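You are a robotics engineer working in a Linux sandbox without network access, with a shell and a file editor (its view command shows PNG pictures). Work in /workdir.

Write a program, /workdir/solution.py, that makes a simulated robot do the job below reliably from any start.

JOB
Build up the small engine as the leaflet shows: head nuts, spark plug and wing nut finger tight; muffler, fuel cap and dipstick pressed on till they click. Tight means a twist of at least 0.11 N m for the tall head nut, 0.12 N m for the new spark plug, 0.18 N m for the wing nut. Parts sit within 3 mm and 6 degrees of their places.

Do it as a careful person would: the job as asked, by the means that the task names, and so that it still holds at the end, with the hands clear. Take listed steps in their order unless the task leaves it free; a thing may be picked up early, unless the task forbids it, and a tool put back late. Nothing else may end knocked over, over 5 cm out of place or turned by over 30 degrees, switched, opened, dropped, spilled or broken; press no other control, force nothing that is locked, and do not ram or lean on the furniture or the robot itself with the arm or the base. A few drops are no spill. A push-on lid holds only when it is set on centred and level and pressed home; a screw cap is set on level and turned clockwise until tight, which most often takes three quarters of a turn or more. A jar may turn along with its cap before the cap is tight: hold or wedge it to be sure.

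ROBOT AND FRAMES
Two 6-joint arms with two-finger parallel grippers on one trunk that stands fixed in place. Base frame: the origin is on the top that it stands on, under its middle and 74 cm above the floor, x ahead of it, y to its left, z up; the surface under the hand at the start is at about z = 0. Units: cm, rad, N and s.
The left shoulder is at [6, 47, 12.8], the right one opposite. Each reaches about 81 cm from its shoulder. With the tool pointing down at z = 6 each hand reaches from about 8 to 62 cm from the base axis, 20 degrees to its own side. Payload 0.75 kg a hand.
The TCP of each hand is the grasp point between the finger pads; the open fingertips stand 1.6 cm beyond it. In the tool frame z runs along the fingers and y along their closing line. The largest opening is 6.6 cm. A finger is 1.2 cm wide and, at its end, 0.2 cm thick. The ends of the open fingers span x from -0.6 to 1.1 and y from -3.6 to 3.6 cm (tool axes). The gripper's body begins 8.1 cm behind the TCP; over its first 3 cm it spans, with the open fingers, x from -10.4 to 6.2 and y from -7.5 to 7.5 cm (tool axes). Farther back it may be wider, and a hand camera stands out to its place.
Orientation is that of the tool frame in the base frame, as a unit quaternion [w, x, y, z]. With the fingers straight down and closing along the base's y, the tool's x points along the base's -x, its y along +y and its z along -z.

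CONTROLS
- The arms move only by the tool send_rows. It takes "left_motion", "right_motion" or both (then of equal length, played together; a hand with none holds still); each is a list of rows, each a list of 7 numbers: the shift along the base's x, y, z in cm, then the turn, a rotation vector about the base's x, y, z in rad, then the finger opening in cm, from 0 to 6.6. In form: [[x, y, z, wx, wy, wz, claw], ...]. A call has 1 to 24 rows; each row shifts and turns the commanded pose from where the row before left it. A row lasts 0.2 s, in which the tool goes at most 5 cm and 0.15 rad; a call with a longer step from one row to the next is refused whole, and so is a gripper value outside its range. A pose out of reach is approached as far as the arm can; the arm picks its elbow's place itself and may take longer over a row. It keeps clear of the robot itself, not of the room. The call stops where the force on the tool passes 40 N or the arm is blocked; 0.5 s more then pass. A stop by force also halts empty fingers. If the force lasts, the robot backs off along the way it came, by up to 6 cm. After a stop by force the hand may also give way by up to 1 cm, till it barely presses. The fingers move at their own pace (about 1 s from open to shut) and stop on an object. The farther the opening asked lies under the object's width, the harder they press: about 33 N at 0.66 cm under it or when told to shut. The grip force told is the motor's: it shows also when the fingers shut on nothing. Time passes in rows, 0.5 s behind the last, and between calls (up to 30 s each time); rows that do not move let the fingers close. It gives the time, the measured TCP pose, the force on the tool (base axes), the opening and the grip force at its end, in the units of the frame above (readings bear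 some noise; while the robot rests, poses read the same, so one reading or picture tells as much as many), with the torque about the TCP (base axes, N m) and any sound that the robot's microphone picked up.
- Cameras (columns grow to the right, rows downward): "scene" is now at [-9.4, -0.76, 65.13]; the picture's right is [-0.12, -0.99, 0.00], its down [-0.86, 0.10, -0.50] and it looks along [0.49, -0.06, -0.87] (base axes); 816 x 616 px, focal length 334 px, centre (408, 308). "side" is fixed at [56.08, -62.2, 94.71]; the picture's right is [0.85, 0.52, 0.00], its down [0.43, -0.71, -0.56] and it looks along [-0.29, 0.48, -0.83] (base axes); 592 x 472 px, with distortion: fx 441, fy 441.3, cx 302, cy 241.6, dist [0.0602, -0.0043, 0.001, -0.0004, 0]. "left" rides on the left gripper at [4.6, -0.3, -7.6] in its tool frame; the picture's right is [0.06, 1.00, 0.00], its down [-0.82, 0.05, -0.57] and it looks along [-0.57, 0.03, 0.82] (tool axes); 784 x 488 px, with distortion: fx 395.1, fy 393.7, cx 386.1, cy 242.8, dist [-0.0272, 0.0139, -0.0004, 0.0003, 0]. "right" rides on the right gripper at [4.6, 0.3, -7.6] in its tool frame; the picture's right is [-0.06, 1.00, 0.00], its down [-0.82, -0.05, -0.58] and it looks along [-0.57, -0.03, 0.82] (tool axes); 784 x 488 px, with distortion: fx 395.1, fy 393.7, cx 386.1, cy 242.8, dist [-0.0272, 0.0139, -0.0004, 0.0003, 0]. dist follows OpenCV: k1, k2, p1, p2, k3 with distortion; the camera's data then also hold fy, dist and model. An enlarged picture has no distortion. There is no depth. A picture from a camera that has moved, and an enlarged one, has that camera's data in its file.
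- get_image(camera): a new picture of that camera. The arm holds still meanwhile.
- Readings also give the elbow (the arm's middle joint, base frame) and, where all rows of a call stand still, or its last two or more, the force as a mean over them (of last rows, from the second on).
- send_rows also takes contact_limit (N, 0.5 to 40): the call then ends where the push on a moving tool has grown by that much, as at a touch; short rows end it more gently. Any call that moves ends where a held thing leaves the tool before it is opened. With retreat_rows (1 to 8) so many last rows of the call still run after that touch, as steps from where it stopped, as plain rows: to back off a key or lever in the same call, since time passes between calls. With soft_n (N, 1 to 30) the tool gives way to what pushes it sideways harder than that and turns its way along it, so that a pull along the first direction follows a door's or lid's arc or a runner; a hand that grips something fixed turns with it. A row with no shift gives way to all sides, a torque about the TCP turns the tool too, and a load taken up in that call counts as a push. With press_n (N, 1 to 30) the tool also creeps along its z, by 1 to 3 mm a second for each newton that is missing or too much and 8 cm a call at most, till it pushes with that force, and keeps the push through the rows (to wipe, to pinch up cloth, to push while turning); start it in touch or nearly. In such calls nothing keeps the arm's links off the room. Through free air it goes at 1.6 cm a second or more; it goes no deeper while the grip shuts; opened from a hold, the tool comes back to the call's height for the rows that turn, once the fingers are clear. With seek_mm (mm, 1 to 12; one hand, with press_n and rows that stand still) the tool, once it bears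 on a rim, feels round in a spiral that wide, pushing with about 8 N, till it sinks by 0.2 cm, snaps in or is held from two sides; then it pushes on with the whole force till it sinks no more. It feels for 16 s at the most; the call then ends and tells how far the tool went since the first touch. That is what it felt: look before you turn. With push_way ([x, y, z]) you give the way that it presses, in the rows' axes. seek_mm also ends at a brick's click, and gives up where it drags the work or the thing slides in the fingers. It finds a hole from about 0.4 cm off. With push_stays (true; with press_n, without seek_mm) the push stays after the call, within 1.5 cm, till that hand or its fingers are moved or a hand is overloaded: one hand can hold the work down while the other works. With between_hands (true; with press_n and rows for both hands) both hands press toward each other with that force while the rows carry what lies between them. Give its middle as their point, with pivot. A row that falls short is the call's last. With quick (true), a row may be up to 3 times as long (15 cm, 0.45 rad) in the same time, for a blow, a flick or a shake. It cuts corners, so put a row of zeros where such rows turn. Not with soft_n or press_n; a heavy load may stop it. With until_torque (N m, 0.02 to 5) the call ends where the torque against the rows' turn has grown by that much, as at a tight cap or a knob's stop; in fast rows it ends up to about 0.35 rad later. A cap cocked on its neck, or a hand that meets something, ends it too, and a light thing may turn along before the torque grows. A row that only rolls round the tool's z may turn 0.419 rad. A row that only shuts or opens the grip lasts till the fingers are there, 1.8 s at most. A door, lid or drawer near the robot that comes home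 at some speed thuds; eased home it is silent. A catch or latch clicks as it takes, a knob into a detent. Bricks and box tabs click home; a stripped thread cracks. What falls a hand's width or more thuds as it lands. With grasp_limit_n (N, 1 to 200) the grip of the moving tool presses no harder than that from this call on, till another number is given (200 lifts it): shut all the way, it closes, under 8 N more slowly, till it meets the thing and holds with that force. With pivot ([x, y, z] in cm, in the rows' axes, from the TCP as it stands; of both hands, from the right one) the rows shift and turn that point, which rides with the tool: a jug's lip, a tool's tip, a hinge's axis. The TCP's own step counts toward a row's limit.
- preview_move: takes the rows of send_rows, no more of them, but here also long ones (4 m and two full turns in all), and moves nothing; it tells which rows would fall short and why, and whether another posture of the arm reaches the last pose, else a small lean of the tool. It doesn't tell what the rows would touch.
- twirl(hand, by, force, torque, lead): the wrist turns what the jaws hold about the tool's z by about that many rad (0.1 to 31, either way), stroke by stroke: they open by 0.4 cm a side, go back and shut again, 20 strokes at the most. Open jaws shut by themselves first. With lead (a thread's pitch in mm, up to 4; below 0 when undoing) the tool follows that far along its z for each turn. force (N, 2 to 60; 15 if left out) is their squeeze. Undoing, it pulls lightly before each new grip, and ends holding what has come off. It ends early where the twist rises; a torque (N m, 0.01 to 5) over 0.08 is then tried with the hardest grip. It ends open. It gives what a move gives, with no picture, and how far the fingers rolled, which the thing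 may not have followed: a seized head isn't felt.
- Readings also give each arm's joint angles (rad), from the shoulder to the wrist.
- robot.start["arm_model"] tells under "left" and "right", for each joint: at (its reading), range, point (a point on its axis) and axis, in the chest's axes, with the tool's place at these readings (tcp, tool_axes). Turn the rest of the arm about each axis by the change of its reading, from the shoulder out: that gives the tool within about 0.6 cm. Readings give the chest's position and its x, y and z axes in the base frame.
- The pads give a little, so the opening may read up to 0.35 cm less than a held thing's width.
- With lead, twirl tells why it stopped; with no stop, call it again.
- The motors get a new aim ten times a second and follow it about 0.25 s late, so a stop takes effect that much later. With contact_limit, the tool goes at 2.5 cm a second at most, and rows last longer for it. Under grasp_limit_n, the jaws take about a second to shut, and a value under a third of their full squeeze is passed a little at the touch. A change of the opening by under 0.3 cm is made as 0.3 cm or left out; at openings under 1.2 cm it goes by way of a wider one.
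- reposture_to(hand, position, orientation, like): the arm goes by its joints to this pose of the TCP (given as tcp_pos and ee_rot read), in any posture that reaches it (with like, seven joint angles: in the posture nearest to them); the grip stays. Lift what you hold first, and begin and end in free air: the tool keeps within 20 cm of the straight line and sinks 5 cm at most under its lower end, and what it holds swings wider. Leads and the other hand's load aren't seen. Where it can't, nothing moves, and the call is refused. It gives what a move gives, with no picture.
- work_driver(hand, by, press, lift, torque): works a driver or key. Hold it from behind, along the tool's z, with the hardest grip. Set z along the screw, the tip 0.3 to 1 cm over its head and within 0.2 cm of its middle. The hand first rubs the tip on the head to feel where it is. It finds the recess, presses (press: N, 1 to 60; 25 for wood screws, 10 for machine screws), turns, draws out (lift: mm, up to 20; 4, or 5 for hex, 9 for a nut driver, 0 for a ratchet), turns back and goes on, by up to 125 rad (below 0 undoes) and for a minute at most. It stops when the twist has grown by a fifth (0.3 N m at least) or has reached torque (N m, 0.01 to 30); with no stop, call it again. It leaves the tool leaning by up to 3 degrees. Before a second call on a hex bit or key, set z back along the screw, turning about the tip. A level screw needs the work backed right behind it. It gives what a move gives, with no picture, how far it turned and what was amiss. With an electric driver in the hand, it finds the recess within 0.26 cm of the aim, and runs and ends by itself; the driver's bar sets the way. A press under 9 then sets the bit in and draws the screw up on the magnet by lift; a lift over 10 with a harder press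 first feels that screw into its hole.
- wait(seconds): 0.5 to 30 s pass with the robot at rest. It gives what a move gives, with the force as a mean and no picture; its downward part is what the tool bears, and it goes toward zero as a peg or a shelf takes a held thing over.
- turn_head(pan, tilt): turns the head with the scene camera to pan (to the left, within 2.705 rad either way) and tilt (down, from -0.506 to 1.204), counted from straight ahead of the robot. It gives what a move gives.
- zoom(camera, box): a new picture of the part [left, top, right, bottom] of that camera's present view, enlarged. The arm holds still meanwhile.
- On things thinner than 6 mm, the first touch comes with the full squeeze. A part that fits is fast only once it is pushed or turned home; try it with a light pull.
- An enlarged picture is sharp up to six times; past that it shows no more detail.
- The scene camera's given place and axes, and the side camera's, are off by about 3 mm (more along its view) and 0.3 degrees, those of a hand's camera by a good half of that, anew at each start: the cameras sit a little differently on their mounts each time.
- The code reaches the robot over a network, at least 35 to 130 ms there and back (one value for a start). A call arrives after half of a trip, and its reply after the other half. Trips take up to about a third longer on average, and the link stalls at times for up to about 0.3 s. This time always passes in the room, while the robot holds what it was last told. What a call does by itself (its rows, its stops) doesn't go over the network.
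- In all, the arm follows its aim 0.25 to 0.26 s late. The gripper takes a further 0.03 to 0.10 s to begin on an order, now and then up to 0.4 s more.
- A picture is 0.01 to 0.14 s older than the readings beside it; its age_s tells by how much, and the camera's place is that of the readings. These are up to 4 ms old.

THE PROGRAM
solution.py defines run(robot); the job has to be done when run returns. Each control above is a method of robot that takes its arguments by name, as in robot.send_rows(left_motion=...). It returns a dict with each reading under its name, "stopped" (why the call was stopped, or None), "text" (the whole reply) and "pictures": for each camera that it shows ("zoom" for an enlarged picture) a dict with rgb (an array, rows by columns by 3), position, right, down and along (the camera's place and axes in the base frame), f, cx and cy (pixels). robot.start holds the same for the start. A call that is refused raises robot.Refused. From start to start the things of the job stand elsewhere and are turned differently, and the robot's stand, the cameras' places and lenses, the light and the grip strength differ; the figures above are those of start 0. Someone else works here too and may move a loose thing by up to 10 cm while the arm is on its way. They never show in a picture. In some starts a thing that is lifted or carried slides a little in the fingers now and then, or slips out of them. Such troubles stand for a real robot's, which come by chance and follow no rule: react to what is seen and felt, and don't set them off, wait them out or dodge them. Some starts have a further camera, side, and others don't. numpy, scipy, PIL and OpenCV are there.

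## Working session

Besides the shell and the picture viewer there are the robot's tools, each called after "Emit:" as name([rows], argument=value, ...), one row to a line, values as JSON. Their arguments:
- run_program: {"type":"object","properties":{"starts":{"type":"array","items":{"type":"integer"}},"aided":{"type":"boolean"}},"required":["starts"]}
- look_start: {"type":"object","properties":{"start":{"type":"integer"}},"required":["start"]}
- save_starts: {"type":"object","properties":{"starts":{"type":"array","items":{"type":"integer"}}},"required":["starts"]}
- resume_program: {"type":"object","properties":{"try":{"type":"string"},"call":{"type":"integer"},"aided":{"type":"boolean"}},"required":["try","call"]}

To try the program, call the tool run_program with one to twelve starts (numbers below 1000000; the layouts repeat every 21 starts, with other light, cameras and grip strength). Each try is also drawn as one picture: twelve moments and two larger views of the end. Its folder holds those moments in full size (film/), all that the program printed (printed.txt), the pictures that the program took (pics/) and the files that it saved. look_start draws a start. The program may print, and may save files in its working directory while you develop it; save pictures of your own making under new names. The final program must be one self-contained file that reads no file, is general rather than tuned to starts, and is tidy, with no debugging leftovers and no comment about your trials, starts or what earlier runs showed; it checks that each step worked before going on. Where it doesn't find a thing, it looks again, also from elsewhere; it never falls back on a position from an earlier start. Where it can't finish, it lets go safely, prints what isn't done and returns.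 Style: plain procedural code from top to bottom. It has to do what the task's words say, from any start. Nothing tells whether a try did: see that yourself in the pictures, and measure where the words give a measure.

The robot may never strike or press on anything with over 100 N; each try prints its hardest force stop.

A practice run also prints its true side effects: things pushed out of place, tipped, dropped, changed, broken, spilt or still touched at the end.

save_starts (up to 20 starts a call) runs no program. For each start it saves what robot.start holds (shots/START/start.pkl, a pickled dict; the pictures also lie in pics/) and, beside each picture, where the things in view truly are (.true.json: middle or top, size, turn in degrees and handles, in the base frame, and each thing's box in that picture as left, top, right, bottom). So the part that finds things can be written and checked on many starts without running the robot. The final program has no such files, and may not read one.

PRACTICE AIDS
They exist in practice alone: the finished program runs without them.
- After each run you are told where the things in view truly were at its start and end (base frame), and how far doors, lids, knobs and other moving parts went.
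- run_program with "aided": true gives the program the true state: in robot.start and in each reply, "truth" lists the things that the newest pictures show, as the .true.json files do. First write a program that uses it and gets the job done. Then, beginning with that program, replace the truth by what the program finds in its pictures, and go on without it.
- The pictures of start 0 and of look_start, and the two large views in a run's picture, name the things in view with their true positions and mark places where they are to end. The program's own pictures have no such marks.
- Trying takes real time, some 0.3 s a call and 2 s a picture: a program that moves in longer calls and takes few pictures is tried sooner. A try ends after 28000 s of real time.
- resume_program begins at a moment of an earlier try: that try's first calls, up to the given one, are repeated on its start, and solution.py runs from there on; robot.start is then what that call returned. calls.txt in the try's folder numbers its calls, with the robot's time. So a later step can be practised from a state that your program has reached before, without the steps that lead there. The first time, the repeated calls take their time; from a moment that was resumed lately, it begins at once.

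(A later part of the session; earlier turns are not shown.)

```bash
cd /workdir && cat src/i_grasps.py src/j_start.py
```

```text
# ---------------------------------------------------------------- choosing grasps

SPINS = pose(rotation=spins(2, np.arange(24) * 15 * DEG))
LEANS = np.arange(-180, 180, 7.5) * DEG
TOO_TIGHT = 1.5


def gripping(hold, lean=0.0, flip=0):
    """The tool's pose in the part's frame for a grip, leaning from the part's axis."""
    square = turn(np.cross((0, 1, 0), hold.closing) * 90 * DEG)
    return backed(pose(hold.at, square @ about_z(np.pi * flip) @ about_y(np.pi - lean)), hold.depth)


@lru_cache(None)
def grasps_of(name):
    """The ways to hold a part, each with the tool's pose in the part's frame."""
    grasps = []
    for hold in KINDS[name].grips:
        hulls = [hull_planes(piece, 0) for piece in hand_pieces(hold.width)]
        endwise = hold.closing is UP
        leans = LEANS[::12] if endwise and KINDS[name].folds != 2 else LEANS
        for lean, flip in product(leans, range(1 + (endwise or hold.at[:2].any()))):
            tool = gripping(hold, lean, flip)
            points = place(inverse(tool), shape_of(name).creases[:, :3])
            if all((points @ planes[:, :3].T + planes[:, 3]).max(1).min() > -0.13 for planes in hulls):
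                grasps.append(SimpleNamespace(**vars(hold), tool=tool))
    return grasps


def alike(name, frame, any_spin=False):
    """The poses of a part that come to the same thing."""
    folds = KINDS[name].folds
    return frame @ SPINS[::24 if folds == 1 else 12 if folds == 2 and not any_spin else 1]


def posture_cost(joints):
    """Grows where the arm is stretched, folded, twisted or near a limit."""
    q = np.moveaxis(joints, -1, 0)
    cost = 8 * (0.8 - q[2]).clip(0) ** 2 + 4 * (q[2] - 2.6).clip(0) ** 2 + 3 * (0.7 - q[4]).clip(0) ** 2 + \
        0.12 * q[3] ** 2 + 0.03 * q[5] ** 2 + 10 * (np.abs(q[5]) - 2.7).clip(0) ** 2
    return np.where(in_range(joints), cost, np.inf)


def visit_costs(hand, tools):
    """The cost of the postures for each series of poses (series, poses, 4, 4), and those postures."""
    joints = backward(hand, tools)
    smooth = np.abs(np.diff(joints, axis=1)).max((1, 2), initial=0) < 1.0
    from_base = norm(place(tools, [(0, 3.2, -4), (0, -3.2, -4)]) - SHOULDER[hand] * [1, 1, 0], axis=-1).min(-1)
    return np.where(smooth, (posture_cost(joints) + 0.8 * (16.5 - from_base).clip(0)).max(1), np.inf), joints


def room_cost(hand, costs, joints, openings, obstacles):
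    """What the tight places add to some costs; from TOO_TIGHT on, the hand would touch something."""
    added, possible = np.full(len(costs), np.inf), np.isfinite(costs)
    if possible.any():
        rooms = [arm_room(hand, joints[possible].reshape(-1, 6), opening, obstacles) for opening in openings]
        room = np.reshape(rooms, (len(openings), possible.sum(), -1)).min((0, 2))
        added[possible] = 0.3 / (room.clip(0) + 0.15) - 10 * room.clip(max=0)
    return added


def with_room(hand, options, openings, obstacles):
    added = room_cost(hand, options.costs, options.joints, openings, obstacles)
    return np.where(added < TOO_TIGHT, options.costs + added, np.inf)


def open_width(grasp):
    return min(grasp.width + (0.4 if grasp.sink else 0.9), 6.6)


def goals_on_engine(name, seat):
    """The poses at which a part may be let go over its seat, with their costs and the height of the way down."""
    kind = KINDS[name]
    frames = [alike(name, shifted(world.engine @ seat, UP * height), True) for height in kind.let_go]
    heights = np.repeat(kind.let_go, len(frames[0]))
    return SimpleNamespace(frames=np.vstack(frames), costs=np.abs(heights - heights[0]), rises=kind.entry + 1.5 - heights, heights=heights,
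                           dearest=DEAR)


def lift_of(part):
    """How far a part has to go straight up to come free."""
    foot = part.frame[:3, 3]
    if part.seated:
        return 1.5 + max(part.seat[2, 3] + KINDS[part.name].entry - foot[2], 0)
    if 'rack' in world.furniture and distance_to(bulk_of('rack'), place(inverse(world.furniture['rack']), foot + UP * 0.5)) < 0:
        return 1.2 + RACK_TOP - foot[2]
    return 1.1 if part.frame[2, 3] < STAND_TOP - 0.4 or tilt(part.frame) > 0.5 else 1.5


def pick_frames(part):
    """The frames of a part that a grasp may be applied to; of a roundish one that lies, the first is rolled level."""
    x, y, z = part.frame[2, :3]
    level = wrapped(np.arctan2(-x, y), np.pi) * (abs(z) < 0.8 and KINDS[part.name].folds != 2)
    return alike(part.name, part.frame @ pose(rotation=about_z(level)))


def pick_options(part, hand, hold, tools):
    """Rates some poses of the tool for a pick; each is first raised as far as the table asks."""
    index = np.nonzero((tools[:, 2, 2] < -0.4) & (np.abs(tools[:, 2, 1]) < 0.45))[0]
    rises = (-over_table(tools[index], open_width(hold))).clip(0)
    tools = shifted(tools[index], rises[:, None] * UP)
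    costs, joints = visit_costs(hand, np.stack([backed(tools, 5.5), backed(tools, 2), tools, shifted(tools, UP * lift_of(part))], 1))
    costs += hold.cost + 1.5 * (tools[:, 2, 2] + 1) + 6 * tools[:, 2, 1] ** 2 + np.where(hold.depth + rises < TIP - 0.08, 2 * rises, np.inf)
    for tried in world.tried:
        unlike = norm(tools[:, :3, 2] - tried[:3, 2], axis=1) + norm(np.cross(tools[:, :3, 1], tried[:3, 1]), axis=1)
        costs += 0.8 * (unlike < 0.3) * (norm(tools[:, :3, 3] - tried[:3, 3], axis=1) < 3)
    return SimpleNamespace(tools=tools, costs=costs, joints=joints, index=index)


def put_options(goals, hand, grip, opening):
    tools = goals.frames @ grip
    index = np.nonzero((tools[:, 2, 2] < 0.15) & (np.abs(tools[:, 2, 1]) < 0.5))[0]
    tools, rises = tools[index], goals.rises[index, None] * UP
    costs, joints = visit_costs(hand, np.stack([shifted(tools, rises), shifted(tools, rises / 2), tools, backed(tools, 2.5)], 1))
    costs += goals.costs[index] + 1.5 * (tools[:, 2, 2] + 1) + np.where(over_table(tools, opening) > -0.3, 0, np.inf)
    return SimpleNamespace(tools=tools, costs=costs, joints=joints, index=index)


def odd_grasps(part):
    """Grasps a little askew that get at a part in a tight place, found by trial and error."""
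    random, obstacles, frames, grasps = np.random.default_rng(len(world.tried)), things([part]), pick_frames(part), []
    for hand, hold in product(HANDS, KINDS[part.name].grips):
        square = np.array([grasp.tool for grasp in grasps_of(part.name) if grasp.at is hold.at])
        spin, choice = np.mgrid[:len(frames), :len(square)].reshape(2, -1)
        askew, best = np.zeros((len(spin), 3)), []
        for scatter in (0.8, 0.5, 0.3, 0.15):
            askew = (askew + random.normal(0, scatter, askew.shape)).clip(-1, 1)
            bent = pose(UP * hold.depth, Rotation.from_rotvec(askew * [0.2, 0.1, 0.4]).as_matrix())
            tools = square[choice] @ backed(bent, hold.depth)
            picks = pick_options(part, hand, hold, frames[spin] @ tools)
            costs = picks.costs + room_cost(hand, picks.costs, picks.joints, [open_width(hold)], obstacles)
            order = np.argsort(costs + 0.4 * askew[picks.index, 2] ** 2)[:min(12, np.isfinite(costs).sum())]
            best = picks.index[order].repeat(10)
            if not len(best):
                break
            spin, choice, askew = spin[best], choice[best], askew[best]
        grasps += [SimpleNamespace(**{**vars(hold), 'cost': hold.cost + 0.8 * bend ** 2}, tool=tools[k])
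                   for k, bend in zip(best[:30:10], askew[:30:10, 2])]
    return grasps


def plan_move(part, goals, more_grasps=()):
    """The best grasp to take a part from where it is to one of some goals."""
    obstacles, frames, options = things([part]), pick_frames(part), []
    for hand, grasp in product(HANDS, [*grasps_of(part.name), *more_grasps]):
        picks = pick_options(part, hand, grasp, frames @ grasp.tool)
        if np.isfinite(picks.costs).any() and grasp.cost < goals.dearest:
            puts = put_options(goals, hand, grasp.tool, open_width(grasp))
            options.append((picks.costs.min() + puts.costs.min(initial=np.inf), hand, grasp, picks, puts))
    best = SimpleNamespace(cost=np.inf)
    for bound, hand, grasp, picks, puts in sorted(options, key=lambda option: option[0]):
        if bound + 0.3 >= best.cost:
            break
        pick_costs = with_room(hand, picks, [open_width(grasp)], obstacles)
        if pick_costs.min() + puts.costs.min() < best.cost:
            put_costs = with_room(hand, puts, [grasp.width, min(grasp.width + KINDS[part.name].spread, 6.6)], obstacles)
            while pick_costs.min() + put_costs.min() < best.cost and not clears_base(hand, picks.joints[pick_costs.argmin()], open_width(grasp)):
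                pick_costs[pick_costs.argmin()] = np.inf
            if pick_costs.min() + put_costs.min() < best.cost:
                best = SimpleNamespace(cost=pick_costs.min() + put_costs.min(), hand=hand, grasp=grasp,
                                       pick=picks.tools[pick_costs.argmin()], put=puts.tools[put_costs.argmin()],
                                       goal=puts.index[put_costs.argmin()])
    return best


def resting_pose(name, spot, yaw, lean, spin):
    """A part on the table with its middle over a spot, its top leaning by so many degrees towards yaw."""
    shape, rotation = shape_of(name), about_z(yaw) @ about_y(lean * DEG) @ about_z((90 + spin) * DEG)
    low = (shape.creases[:, :3] @ rotation[2]).min()
    return pose((*(spot - (rotation @ shape.middle)[:2]), -low), rotation)


def free_spots(part):
    """For each arm a roomy spot in easy reach, and one between the arms."""
    spots = np.mgrid[10:46:1.5, -48:48.1:1.5].reshape(2, -1).T
    around = np.vstack([polygon(radius, 12) for radius in (0.1, 2.5, 5)])
    balls = np.dstack([spots[:, None] + around, np.ones((len(spots), len(around)))])
    obstacles = things([part])
    room = np.minimum(room_around(balls, 0.0, obstacles), room_around(balls + UP * 8, 0.0, obstacles))
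    reach = np.array([norm(spots - SHOULDER[hand][:2], axis=1) for hand in HANDS])
    merits = [room.clip(max=3) - 0.01 * (reach[k] - 38) ** 2 - 0.03 * norm(spots - part.frame[:2, 3], axis=1) for k in (0, 1)]
    return [spots[merit.argmax()] for merit in merits + [room.clip(max=3) - 0.01 * (reach.max(0) - 38) ** 2]]


def goals_on_table(part, goals):
    """Poses on the table from which the part could well be taken to its goals."""
    frames, costs = [], []
    for spot in free_spots(part):
        yaw = heading(SHOULDER[HANDS[int(spot[1] < 0)]][:2] - spot)
        for lean, spin in KINDS[part.name].rests:
            for swing in [0] if lean == 0 and KINDS[part.name].folds != 1 else [0, -50, 50] if lean else range(0, 360, 60):
                frame = resting_pose(part.name, spot, yaw + swing * DEG, lean, spin)
                if room_around(outer_points(part.name, frame[None]), 0.0, things([part]))[0] > 1:
                    stand_in = SimpleNamespace(**{**vars(part), 'frame': frame})
                    real, part.frame = part.frame, None
                    cost = plan_move(stand_in, goals).cost
                    part.frame = real
                    frames += list(alike(part.name, shifted(frame, UP * 0.1), lean == 0))
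                    costs += [cost] * (len(frames) - len(costs))
    return SimpleNamespace(frames=np.reshape(frames, (-1, 4, 4)), costs=np.array(costs), rises=np.full(len(costs), 3.0),
                           dearest=np.inf)


# ---------------------------------------------------------------- getting to know the engine and the arms

def begin(robot):
    world.robot, world.reading, world.clicked = robot, robot.start, False
    world.errors, world.sightings = np.zeros(len(ERROR_SPREADS)), []
    world.furniture, world.parts, world.ruled_out, world.tried = {}, [], [], []
    world.lenses = {hand: make_view(robot.start['pictures'][hand]) for hand in HANDS}
    world.arms = {hand: SimpleNamespace(aim=None, bias=np.zeros(6), opening=6.6, mount=inverse(read_tool(hand)) @ world.lenses[hand].frame)
                  for hand in HANDS}
    world.engine = pose((30, 0, 0))
    for hand in HANDS:
        retake(hand)


def find_engine():
    for hand in HANDS:
        park(hand)
    for pan in (0.0, 0.25, -0.25):
        ask('turn_head', pan=pan, tilt=0.98)
        view = world.lenses['scene'] = look('scene')
        starts = [pose((32, 40 * pan, 0), about_z(yaw)) for yaw in np.arange(-24, 25, 8) * DEG]
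        result = search(shape_of('engine'), starts, [view], freedom((32, 40 * pan, 10), [6, 6, 0.2], [0.003, 0.003, 0.1]), 14, 5, 1200)
        if result.score > 0.4:
            world.errors[:4] = *result.frame[:2, 3], 0, heading(result.frame[:3, 0])
            world.engine = engine_pose(world.errors)
            if sight_engine(look('scene', place(world.engine, UP * 12), 15), 1.0) is not None:
                return
    raise Trouble('the engine is not to be seen')


def viewing_pose(hand, point, distance, swing, lean, roll):
    """The tool's pose that shows a point above the fingertips; swing and roll count from the arm's own side."""
    side = heading(point - SHOULDER[hand])
    rotation = about_z(side + swing) @ about_y(np.pi - lean) @ about_z(roll)
    return pose(point, rotation) @ pose((1.5 + 0.12 * distance, 0, -distance))


def calibrate_arm(hand):
    """Looks at the engine from several sides, which shows how far the arm's readings are off."""
    park(other(hand))
    side, sighted = 1 if hand == 'left' else -1, 0
    for distance, swing, lean, roll in ((14, 0, 30, 0), (11, 45, 35, -20), (9, 0, 12, 75), (9, -40, 45, 20), (9, 0, 15, -70),
                                        (12, 20, 55, 0), (16, -20, 25, 30)):
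        joints = backward(hand, viewing_pose(hand, place(world.engine, UP * DECK), distance, *np.array([swing * side, lean, roll * side]) * DEG))
        if sighted < 5 and in_range(joints):
            travel(hand, joints)
            sighted += sight_engine(look(hand), (6, 3, 1.5, 1, 0.8)[sighted]) is not None
    if sighted < 3:
        raise Trouble(f'the {hand} hand does not see the engine')
    park(hand, watching=True)
    sight_engine(look(hand, place(world.engine, UP * DECK), 12), 1.5)
```

```bash
cd /workdir && cat src/k_handling.py
```

```text
# ---------------------------------------------------------------- seeing a part from close by

FINE = [0.2, 0.15, 0.1, 0.07, 0.05, 0.04]


def new_part(name, frame):
    return SimpleNamespace(name=name, frame=frame, hand=None, in_hand=None, seat=None, seated=False)


def lose(part, why):
    world.parts = [kept for kept in world.parts if kept is not part]
    raise Trouble(f'the {part.name} {why}')


def middle_of(name, frame):
    return place(frame, shape_of(name).middle)


def folds_of(name):
    return KINDS[name].folds if name in KINDS else 2


def twins(name, frame):
    """A pose and, of a hexagon, the one turned on by half a face."""
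    return [frame @ spin for spin in SPINS[:1 + 2 * (folds_of(name) == 6):2]]


def lookalikes(name, frame):
    """Ways to rest that are easily taken for this one: a plate turned by quarters or off its stand, a wing nut tipped over."""
    if folds_of(name) == 1:
        steps = (0, STAND_TOP * np.sign(STAND_TOP / 2 - frame[2, 3]))[:1 + (name == 'gasket')]
        return [shifted(frame @ spin, UP * step) for step in steps for spin in SPINS[::6]][1:]
    if folds_of(name) == 2 and tilt(frame) > 0.5:
        spot, yaw = middle_of(name, frame)[:2], heading(frame[:3, 2])
        return [resting_pose(name, spot, yaw, lean, spin) for lean, spin in KINDS[name].poses if lean]
    return []


def resting_freedom(name, frame, reach, height=0.15):
    lying = tilt(frame) > 0.5
    turns = [0.1 if lying and folds_of(name) == 2 else 0.012, 0.012, min(0.3 * reach, 0.2) * bool(lying or folds_of(name))]
    return freedom(middle_of(name, frame), [reach, reach, height], turns, about_z(heading(frame[:3, 2])))


def sight_part(part, start, views, reach):
    """Fits a part that stands about in some views, the newest first; tells whether it is there."""
    hide_behind(views, [part])
    results = [search(shape_of(part.name), twins(part.name, frame), views, resting_freedom(part.name, frame, reach * 0.6), reach)
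               for frame in [start, *lookalikes(part.name, start)]]
    result = max(results, key=lambda found: found.score + 0.03 * (found is results[0]))
    if result.score < 0.4 or result.count <= 20:
        return False
    part.frame = result.frame
    note_stand(part)
    return True


def note_stand(part):
    if part.name == 'gasket' and abs(part.frame[2, 3] - STAND_TOP) < 0.6:
        world.furniture['stand'] = shifted(part.frame, -UP * part.frame[2, 3])


def sight_held(part, views):
    """Fits a part in the fingers. It likely sits as before, but it may have slid."""
    hide_behind(views, [part])
    tool, shape = tool_now(part.hand), shape_of(part.name)
    before, pivot, axes = tool @ part.in_hand, place(tool, UP * 1.1), tool[:3, :3]
    free = freedom(pivot, [0.06, 0.07, 0.06], [0.03, 0.03, 0.03], axes)
    result = max((fit(shape, start, views, free, FINE) for start in twins(part.name, before)), key=lambda found: found.score)
    swings = [(0, angle, 0) for angle in (0, -0.1, 0.1, -0.2, 0.2, -0.3, 0.3)] + [(0, 0, angle) for angle in (-0.15, 0.15, -0.3, 0.3)]
    starts = [start for swing in swings for start in twins(part.name, turned(before, axes @ swing, pivot))]
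    slid = search(shape, starts, views, freedom(pivot, [0.3, 0.08, 0.3], [0.04, 0.1, 0.06], axes), 1.0, 2)
    if slid.score > result.score + 0.08 + 0.1 * (result.score > 0.5) and slid.count > 0.7 * result.count:
        result = slid
    if result.score < 0.3 or result.count < 15 or width_now(part.hand) < 0.2:
        raise Trouble(f'the {part.name} is not in the hand')
    part.in_hand = inverse(tool) @ result.frame


def views_round(part, hand):
    """Views of a part's seat from the working hand, the idle hand and the head, and the seat's pose in them."""
    park(other(hand), watching=True)
    views = [look(hand)]
    engine = sight_engine(views[0])
    engine = world.engine if engine is None else engine
    for camera in (other(hand), 'scene'):
        view = look(camera, place(engine, (*part.seat[:2, 3], DECK + 1)), 9)
        result = fit_engine(view, 0.7)
        if result is not None:
            view.frame = engine @ inverse(result.frame) @ view.frame
            views.append(view)
    return views, engine @ part.seat


def sight_seated(part, hand):
    """Fits a part on or above its seat; gives its height, or None if it isn't there."""
    kind, shape = KINDS[part.name], shape_of(part.name)
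    views, seat = views_round(part, hand)
    seat, turns = unspun(part.name, seat, part.frame), np.arange(6 if kind.folds == 6 else 1) * 10 * DEG
    play = 0.12 if part.name in ('element', 'strainer') else 0.04
    free = freedom(middle_of(part.name, seat), [play, play, 0.4], [0.015, 0.015, 0.15 if kind.folds > 1 else 0.01])
    starts = [shifted(seat, UP * height) @ pose(rotation=about_z(angle)) for height in np.arange(0, kind.entry + 0.3, 0.4) for angle in turns]
    result = search(shape, starts, hide_behind(views, [part]), free, 0.3, 3)
    if result.score < 0.35 or result.count < 15:
        return None
    part.frame = result.frame
    return place(inverse(seat), result.frame[:3, 3])[2]


# ---------------------------------------------------------------- taking and putting

NUDGES = [(0, 0), (0, 0), (0.1, 0), (-0.1, 0), (0, 0.1), (0, -0.1)]


def unspun(name, target, frame):
    """The target, turned about its axis as the frame is, if the part's spin makes no difference."""
    if KINDS[name].folds == 1:
        return target
    rotation = (inverse(target) @ frame)[:3, :3]
    return target @ pose(rotation=about_z(np.arctan2(rotation[1, 0] - rotation[0, 1], rotation[0, 0] + rotation[1, 1])))


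def carried_along(name, before, after):
    """The least motion that takes a part from one pose to another."""
    return (after if KINDS[name].folds == 2 else unspun(name, after, before)) @ inverse(before)


def tool_for(part, target, like):
    """The tool's pose, nearest to another one, that brings the held part to a target."""
    return unspun(part.name, target, like @ part.in_hand) @ inverse(part.in_hand)


def take(part, plan):
    """Picks a part up; if it lies so that the plan no longer serves, tells so and leaves it."""
    hand, grasp, arm, start = plan.hand, plan.grasp, world.arms[plan.hand], part.frame
    park(other(hand))
    world.tried.append(plan.pick)
    arm.opening = min(open_width(grasp) + 0.5, 6.6)
    travel(hand, backward(hand, backed(plan.pick, 5.5)))
    views = []
    for back in (2.8, 0.8, 0):
        views.insert(0, look(hand))
        if not sight_part(part, start, views, 1.5):
            world.tried.pop()
            world.ruled_out.append((part.name, middle_of(part.name, start)))
            lose(part, 'is not where it was')
        seen = part.frame
        drift = UP * wrapped(np.diff(outer_points(part.name, np.array([start, seen]))[..., 2].min(1)), STAND_TOP)
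        part.frame = shifted(seen, -drift)
        pick = carried_along(part.name, start, part.frame) @ plan.pick
        pick = shifted(pick, UP * max(-over_table(pick, open_width(grasp)), 0))
        if norm(difference(plan.pick, pick)[2:] * [0.25, 1, 1, 1]) > 0.2:
            world.tried.pop()
            return False
        if back > 1 and arm_room(hand, backward(hand, line(backed(pick, 4), pick, 4)), open_width(grasp), things([part])).min() < -0.1:
            return False
        pick = shifted(pick, drift)
        arm.opening = open_width(grasp)
        glide(hand, backed(pick, back), 0.8, back > 1)
        settle(hand, backed(pick, back), 0.06 if grasp.sink else 0.1, UP * TIP)
    if (tool_now(hand) - pick)[2, 3] > 0.35:
        raise Trouble(f'the fingers do not get down to the {part.name}')
    if grasp.sink:
        set_fingers(hand, 0, grasp_limit_n=3)
        glide(hand, backed(pick, -grasp.sink), 0.15, False)
    set_fingers(hand, 0, grasp_limit_n=KINDS[part.name].squeeze)
    tool, lift = tool_now(hand), lift_of(part)
    part.hand, part.in_hand, part.seated = hand, inverse(tool) @ seen, False
    part.in_hand[1, 3] -= place(part.in_hand, grasp.at)[1]
    glide(hand, shifted(tool, UP * lift), 0.5, False)
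    sight_held(part, [look(hand)])
    return True


def height_over(part, seat):
    return place(inverse(seat), (tool_now(part.hand) @ part.in_hand)[:3, 3])[2]


def lower_into(part, put, lowest):
    """Brings the held part over its seat and down to a height above it; where it catches, tries again close by."""
    hand, kind = part.hand, KINDS[part.name]
    travel(hand, backward(hand, tool_for(part, shifted(world.engine @ part.seat, UP * (kind.entry + 1.5)), put)))
    for attempt, nudge in enumerate(NUDGES):
        for above in (0.8, 0.25)[attempt > 0:]:
            views, seat = views_round(part, hand)
            sight_held(part, views)
            target = shifted(seat, (*nudge, 0))
            settle(hand, tool_for(part, shifted(target, UP * (kind.entry + above)), put), 0.04 + 0.1 * above, part.in_hand[:3, 3])
        for height in sorted({max(kind.entry - 0.7, lowest), lowest}, reverse=True):
            glide(hand, tool_for(part, shifted(target, UP * height), put), 0.25, False)
            if height_over(part, seat) > max(height, kind.stop) + min(0.35, (kind.entry - kind.stop) / 2):
                break
        else:
            return shifted(seat, UP * kind.stop)
        glide(hand, tool_for(part, shifted(target, UP * (kind.entry + 0.8)), put), 0.5, False)
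    raise Trouble(f'the {part.name} does not go in')


def let_go(part, frame):
    hand = part.hand
    frame = unspun(part.name, frame, tool_now(hand) @ part.in_hand)
    set_fingers(hand, width_now(hand) + 0.3 + KINDS[part.name].spread)
    part.hand, part.frame = None, frame
    glide(hand, backed(tool_now(hand), 3.5), 0.7)


def put_down(part, put, target):
    """Sets the held part on the table."""
    hand = part.hand
    travel(hand, backward(hand, tool_for(part, shifted(target, UP * 3), put)))
    glide(hand, tool_for(part, shifted(target, UP * 0.5), put), 0.6)
    down = tool_for(part, shifted(target, -UP * 0.15), put)
    glide(hand, shifted(down, UP * max(-over_table(down, width_now(hand) + 1), 0)), 0.2, False)
    let_go(part, shifted(target, -UP * 0.1))


def bring(part):
    """Takes a part, by way of the table if it lies awkwardly, and sets it on its seat; gives the hand that did it."""
    for _ in range(6):
        goals = goals_on_engine(part.name, part.seat)
        plan = plan_move(part, goals)
        if plan.cost > 4.0:
            table = goals_on_table(part, goals)
            first = plan_move(part, table, odd_grasps(part))
            if first.cost + 1 < plan.cost:
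                if take(part, first):
                    put_down(part, first.put, table.frames[first.goal])
                continue
        if np.isfinite(plan.cost) and take(part, plan):
            frame, part.seated = lower_into(part, plan.put, goals.heights[plan.goal]), True
            let_go(part, frame)
            return plan.hand
    raise Trouble(f'there is no way to take the {part.name}')


# ---------------------------------------------------------------- screwing and pressing

def twist_now(hand):
    """The torque against a clockwise turn, the wrist's friction included."""
    return -np.dot(world.reading[hand + '_wrist_torque'], tool_now(hand)[:3, 2])


def roll(hand, angle, opening, joints=None, **limits):
    """Sets the fingers and turns the last joint alone, the others resting at some angles; tells if it got through."""
    arm, count = world.arms[hand], int(abs(angle) / 0.41) + 1
    rows = [[0.0] * 6 + [opening]] * (opening != arm.opening)
    if joints is not None:
        aim = np.r_[aim_for(hand, joints)[:5], arm.aim[5]]
        rows += [row for row, _ in rows_through(hand, [aim], opening)]
        arm.aim = aim
    rows += [[0.0] * 3 + (forward(hand, arm.aim)[:3, 2] * angle / count).tolist() + [opening]] * count
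    arm.aim, arm.opening = arm.aim + angle * np.eye(6)[5], opening
    if ask('send_rows', **{hand + '_motion': rows}, **limits)['stopped']:
        retake(hand)
        return False
    return True


def from_above(part, hold, opening, lean_cost, sweep):
    """The hand and the pose for a grip along a part's axis, leaning no more than the reach asks."""
    point, options = place(part.frame, hold.at), []
    for hand, lean in product(HANDS, np.array([0, 2, 3, 4, 5, 6.5, 10, 15, 22]) * DEG):
        axis = np.cross(UP, unit((SHOULDER[hand] - point) * [1, 1, 0]))
        tools = np.array([turned(frame @ gripping(hold), axis * lean, point) for frame in part.frame @ SPINS[::24 // (KINDS[part.name].folds or 8)]])
        costs, joints = visit_costs(hand, tools[:, None])
        room = arm_room(hand, joints[:, 0], opening, things([part]))
        costs += lean_cost * lean + np.where((room.min() if sweep else room) > 0, 0, 10) + 0.1 * np.abs(joints[:, 0, 5] + sweep)
        options.append((costs.min(), hand, tools[costs.argmin()]))
    cost, hand, tool = min(options, key=lambda option: option[0])
    if cost > 10:
        raise Trouble(f'the {part.name} is out of reach')
    return hand, tool


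def hover_over(part, hand, tool):
    """Goes to just above a pose at a part on its seat and looks; gives the corrected pose and the part's height."""
    start, kind = part.frame, KINDS[part.name]
    park(other(hand), watching=True)
    joints = backward(hand, tool)
    travel(hand, raised(hand, joints, 2.6))
    height = sight_seated(part, hand)
    if height is None:
        lose(part, 'is not on its place')
    spin = heading((inverse(start) @ part.frame)[:3, 0]) * bool(kind.folds)
    spin = wrapped(spin, 2 * np.pi / (kind.folds or 1))
    return shifted(tool, part.frame[:3, 3] - start[:3, 3]) @ pose(rotation=about_z(-spin)), height


def wrist_friction(hand):
    opening, twists = world.arms[hand].opening, []
    for angle in (0.15, -0.15):
        roll(hand, angle, opening, grasp_limit_n=200)
        twists.append(twist_now(hand))
    return np.clip((twists[0] - twists[1]) / 2, 0.07, 0.2)


def screw_down(part):
    """Turns a part down its thread until it is tight: in long strokes at first, then feeling the twist step by step."""
    kind = KINDS[part.name]
    thread, face, lead = kind.thread, 2 * np.pi / kind.folds, kind.thread.pitch / (2 * np.pi)
    opening, end = thread.hold.width + 0.75, (face * (5.4 // face) + thread.play) / 2
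    hand, tool = from_above(part, thread.hold, opening, 25, end)
    arm = world.arms[hand]
    arm.opening = opening
    tool, first = hover_over(part, hand, tool)
    glide(hand, backed(tool, 1.2), 0.6)
    settle(hand, tool, 0.07, UP)
    friction, twist, wary, play = wrist_friction(hand), 0.0, 0, thread.play
    height = kind.stop if first > kind.stop - 0.25 else first
    while twist < thread.twist and height > -0.4:
        joints = backward(hand, shifted(tool, UP * (max(height, 0) - first)))
        if arm.aim[5] > end - 0.05 and twist < 0.1 or arm.aim[5] > 2.9:
            roll(hand, -face * ((arm.aim[5] + end + 0.1 - thread.play) // face) - thread.play, opening, joints)
            settle(hand, forward(hand, np.r_[joints[:5], joints_now(hand)[5]]), 0.2, UP)
            play = thread.play
        before, free = joints_now(hand)[5], min(end - arm.aim[5], (height - 0.08) / lead + play)
        rest = joints if arm.opening == opening else None
        if free > 0.5 and wary <= 0 and twist < 0.1:
            wary = 0 if roll(hand, free, thread.shut, rest, until_torque=0.16) else 2
        else:
            roll(hand, 0.08 if twist > 0.1 or wary == 2 else 0.3, thread.shut, rest)
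            wary -= 1
        done = max(joints_now(hand)[5] - before, 0.05)
        twist, height, play = twist_now(hand) - friction, height - max(done - play, 0) * lead, max(play - done, 0)
        if width_now(hand) < 1.0:
            twist, height = 0.0, -1.0
    roll(hand, -thread.play / 2, opening + 0.3)
    glide(hand, forward(hand, raised(hand, joints_now(hand), 2.8)), 0.7)
    if twist < thread.twist:
        raise Trouble(f'the {part.name} does not get tight')
    return hand


def press_home(part):
    """Pushes a part down with the shut fingers, harder and harder, until it clicks; a valve only until it is down."""
    kind = KINDS[part.name]
    hand, tool = from_above(part, grip(kind.top, 0, TIP), 0.0, 3, 0)
    world.arms[hand].opening = 2.0
    tool, height = hover_over(part, hand, tool)
    set_fingers(hand, 0, grasp_limit_n=200)
    settle(hand, shifted(tool, UP * 0.3), 0.1, UP * TIP)
    for force in (10, 17, 24, 30):
        reply = ask('send_rows', **{hand + '_motion': [[0.0] * 7] * 10}, press_n=force, push_way=[0, 0, -1])
        if world.clicked or reply['stopped'] or tool_now(hand)[2, 3] < tool[2, 3] - height - (0.8 if kind.stop else 0):
            break
    retake(hand)
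    world.arms[hand].opening = 2.0
    travel(hand, raised(hand, joints_now(hand), 3.5))
    return hand
```

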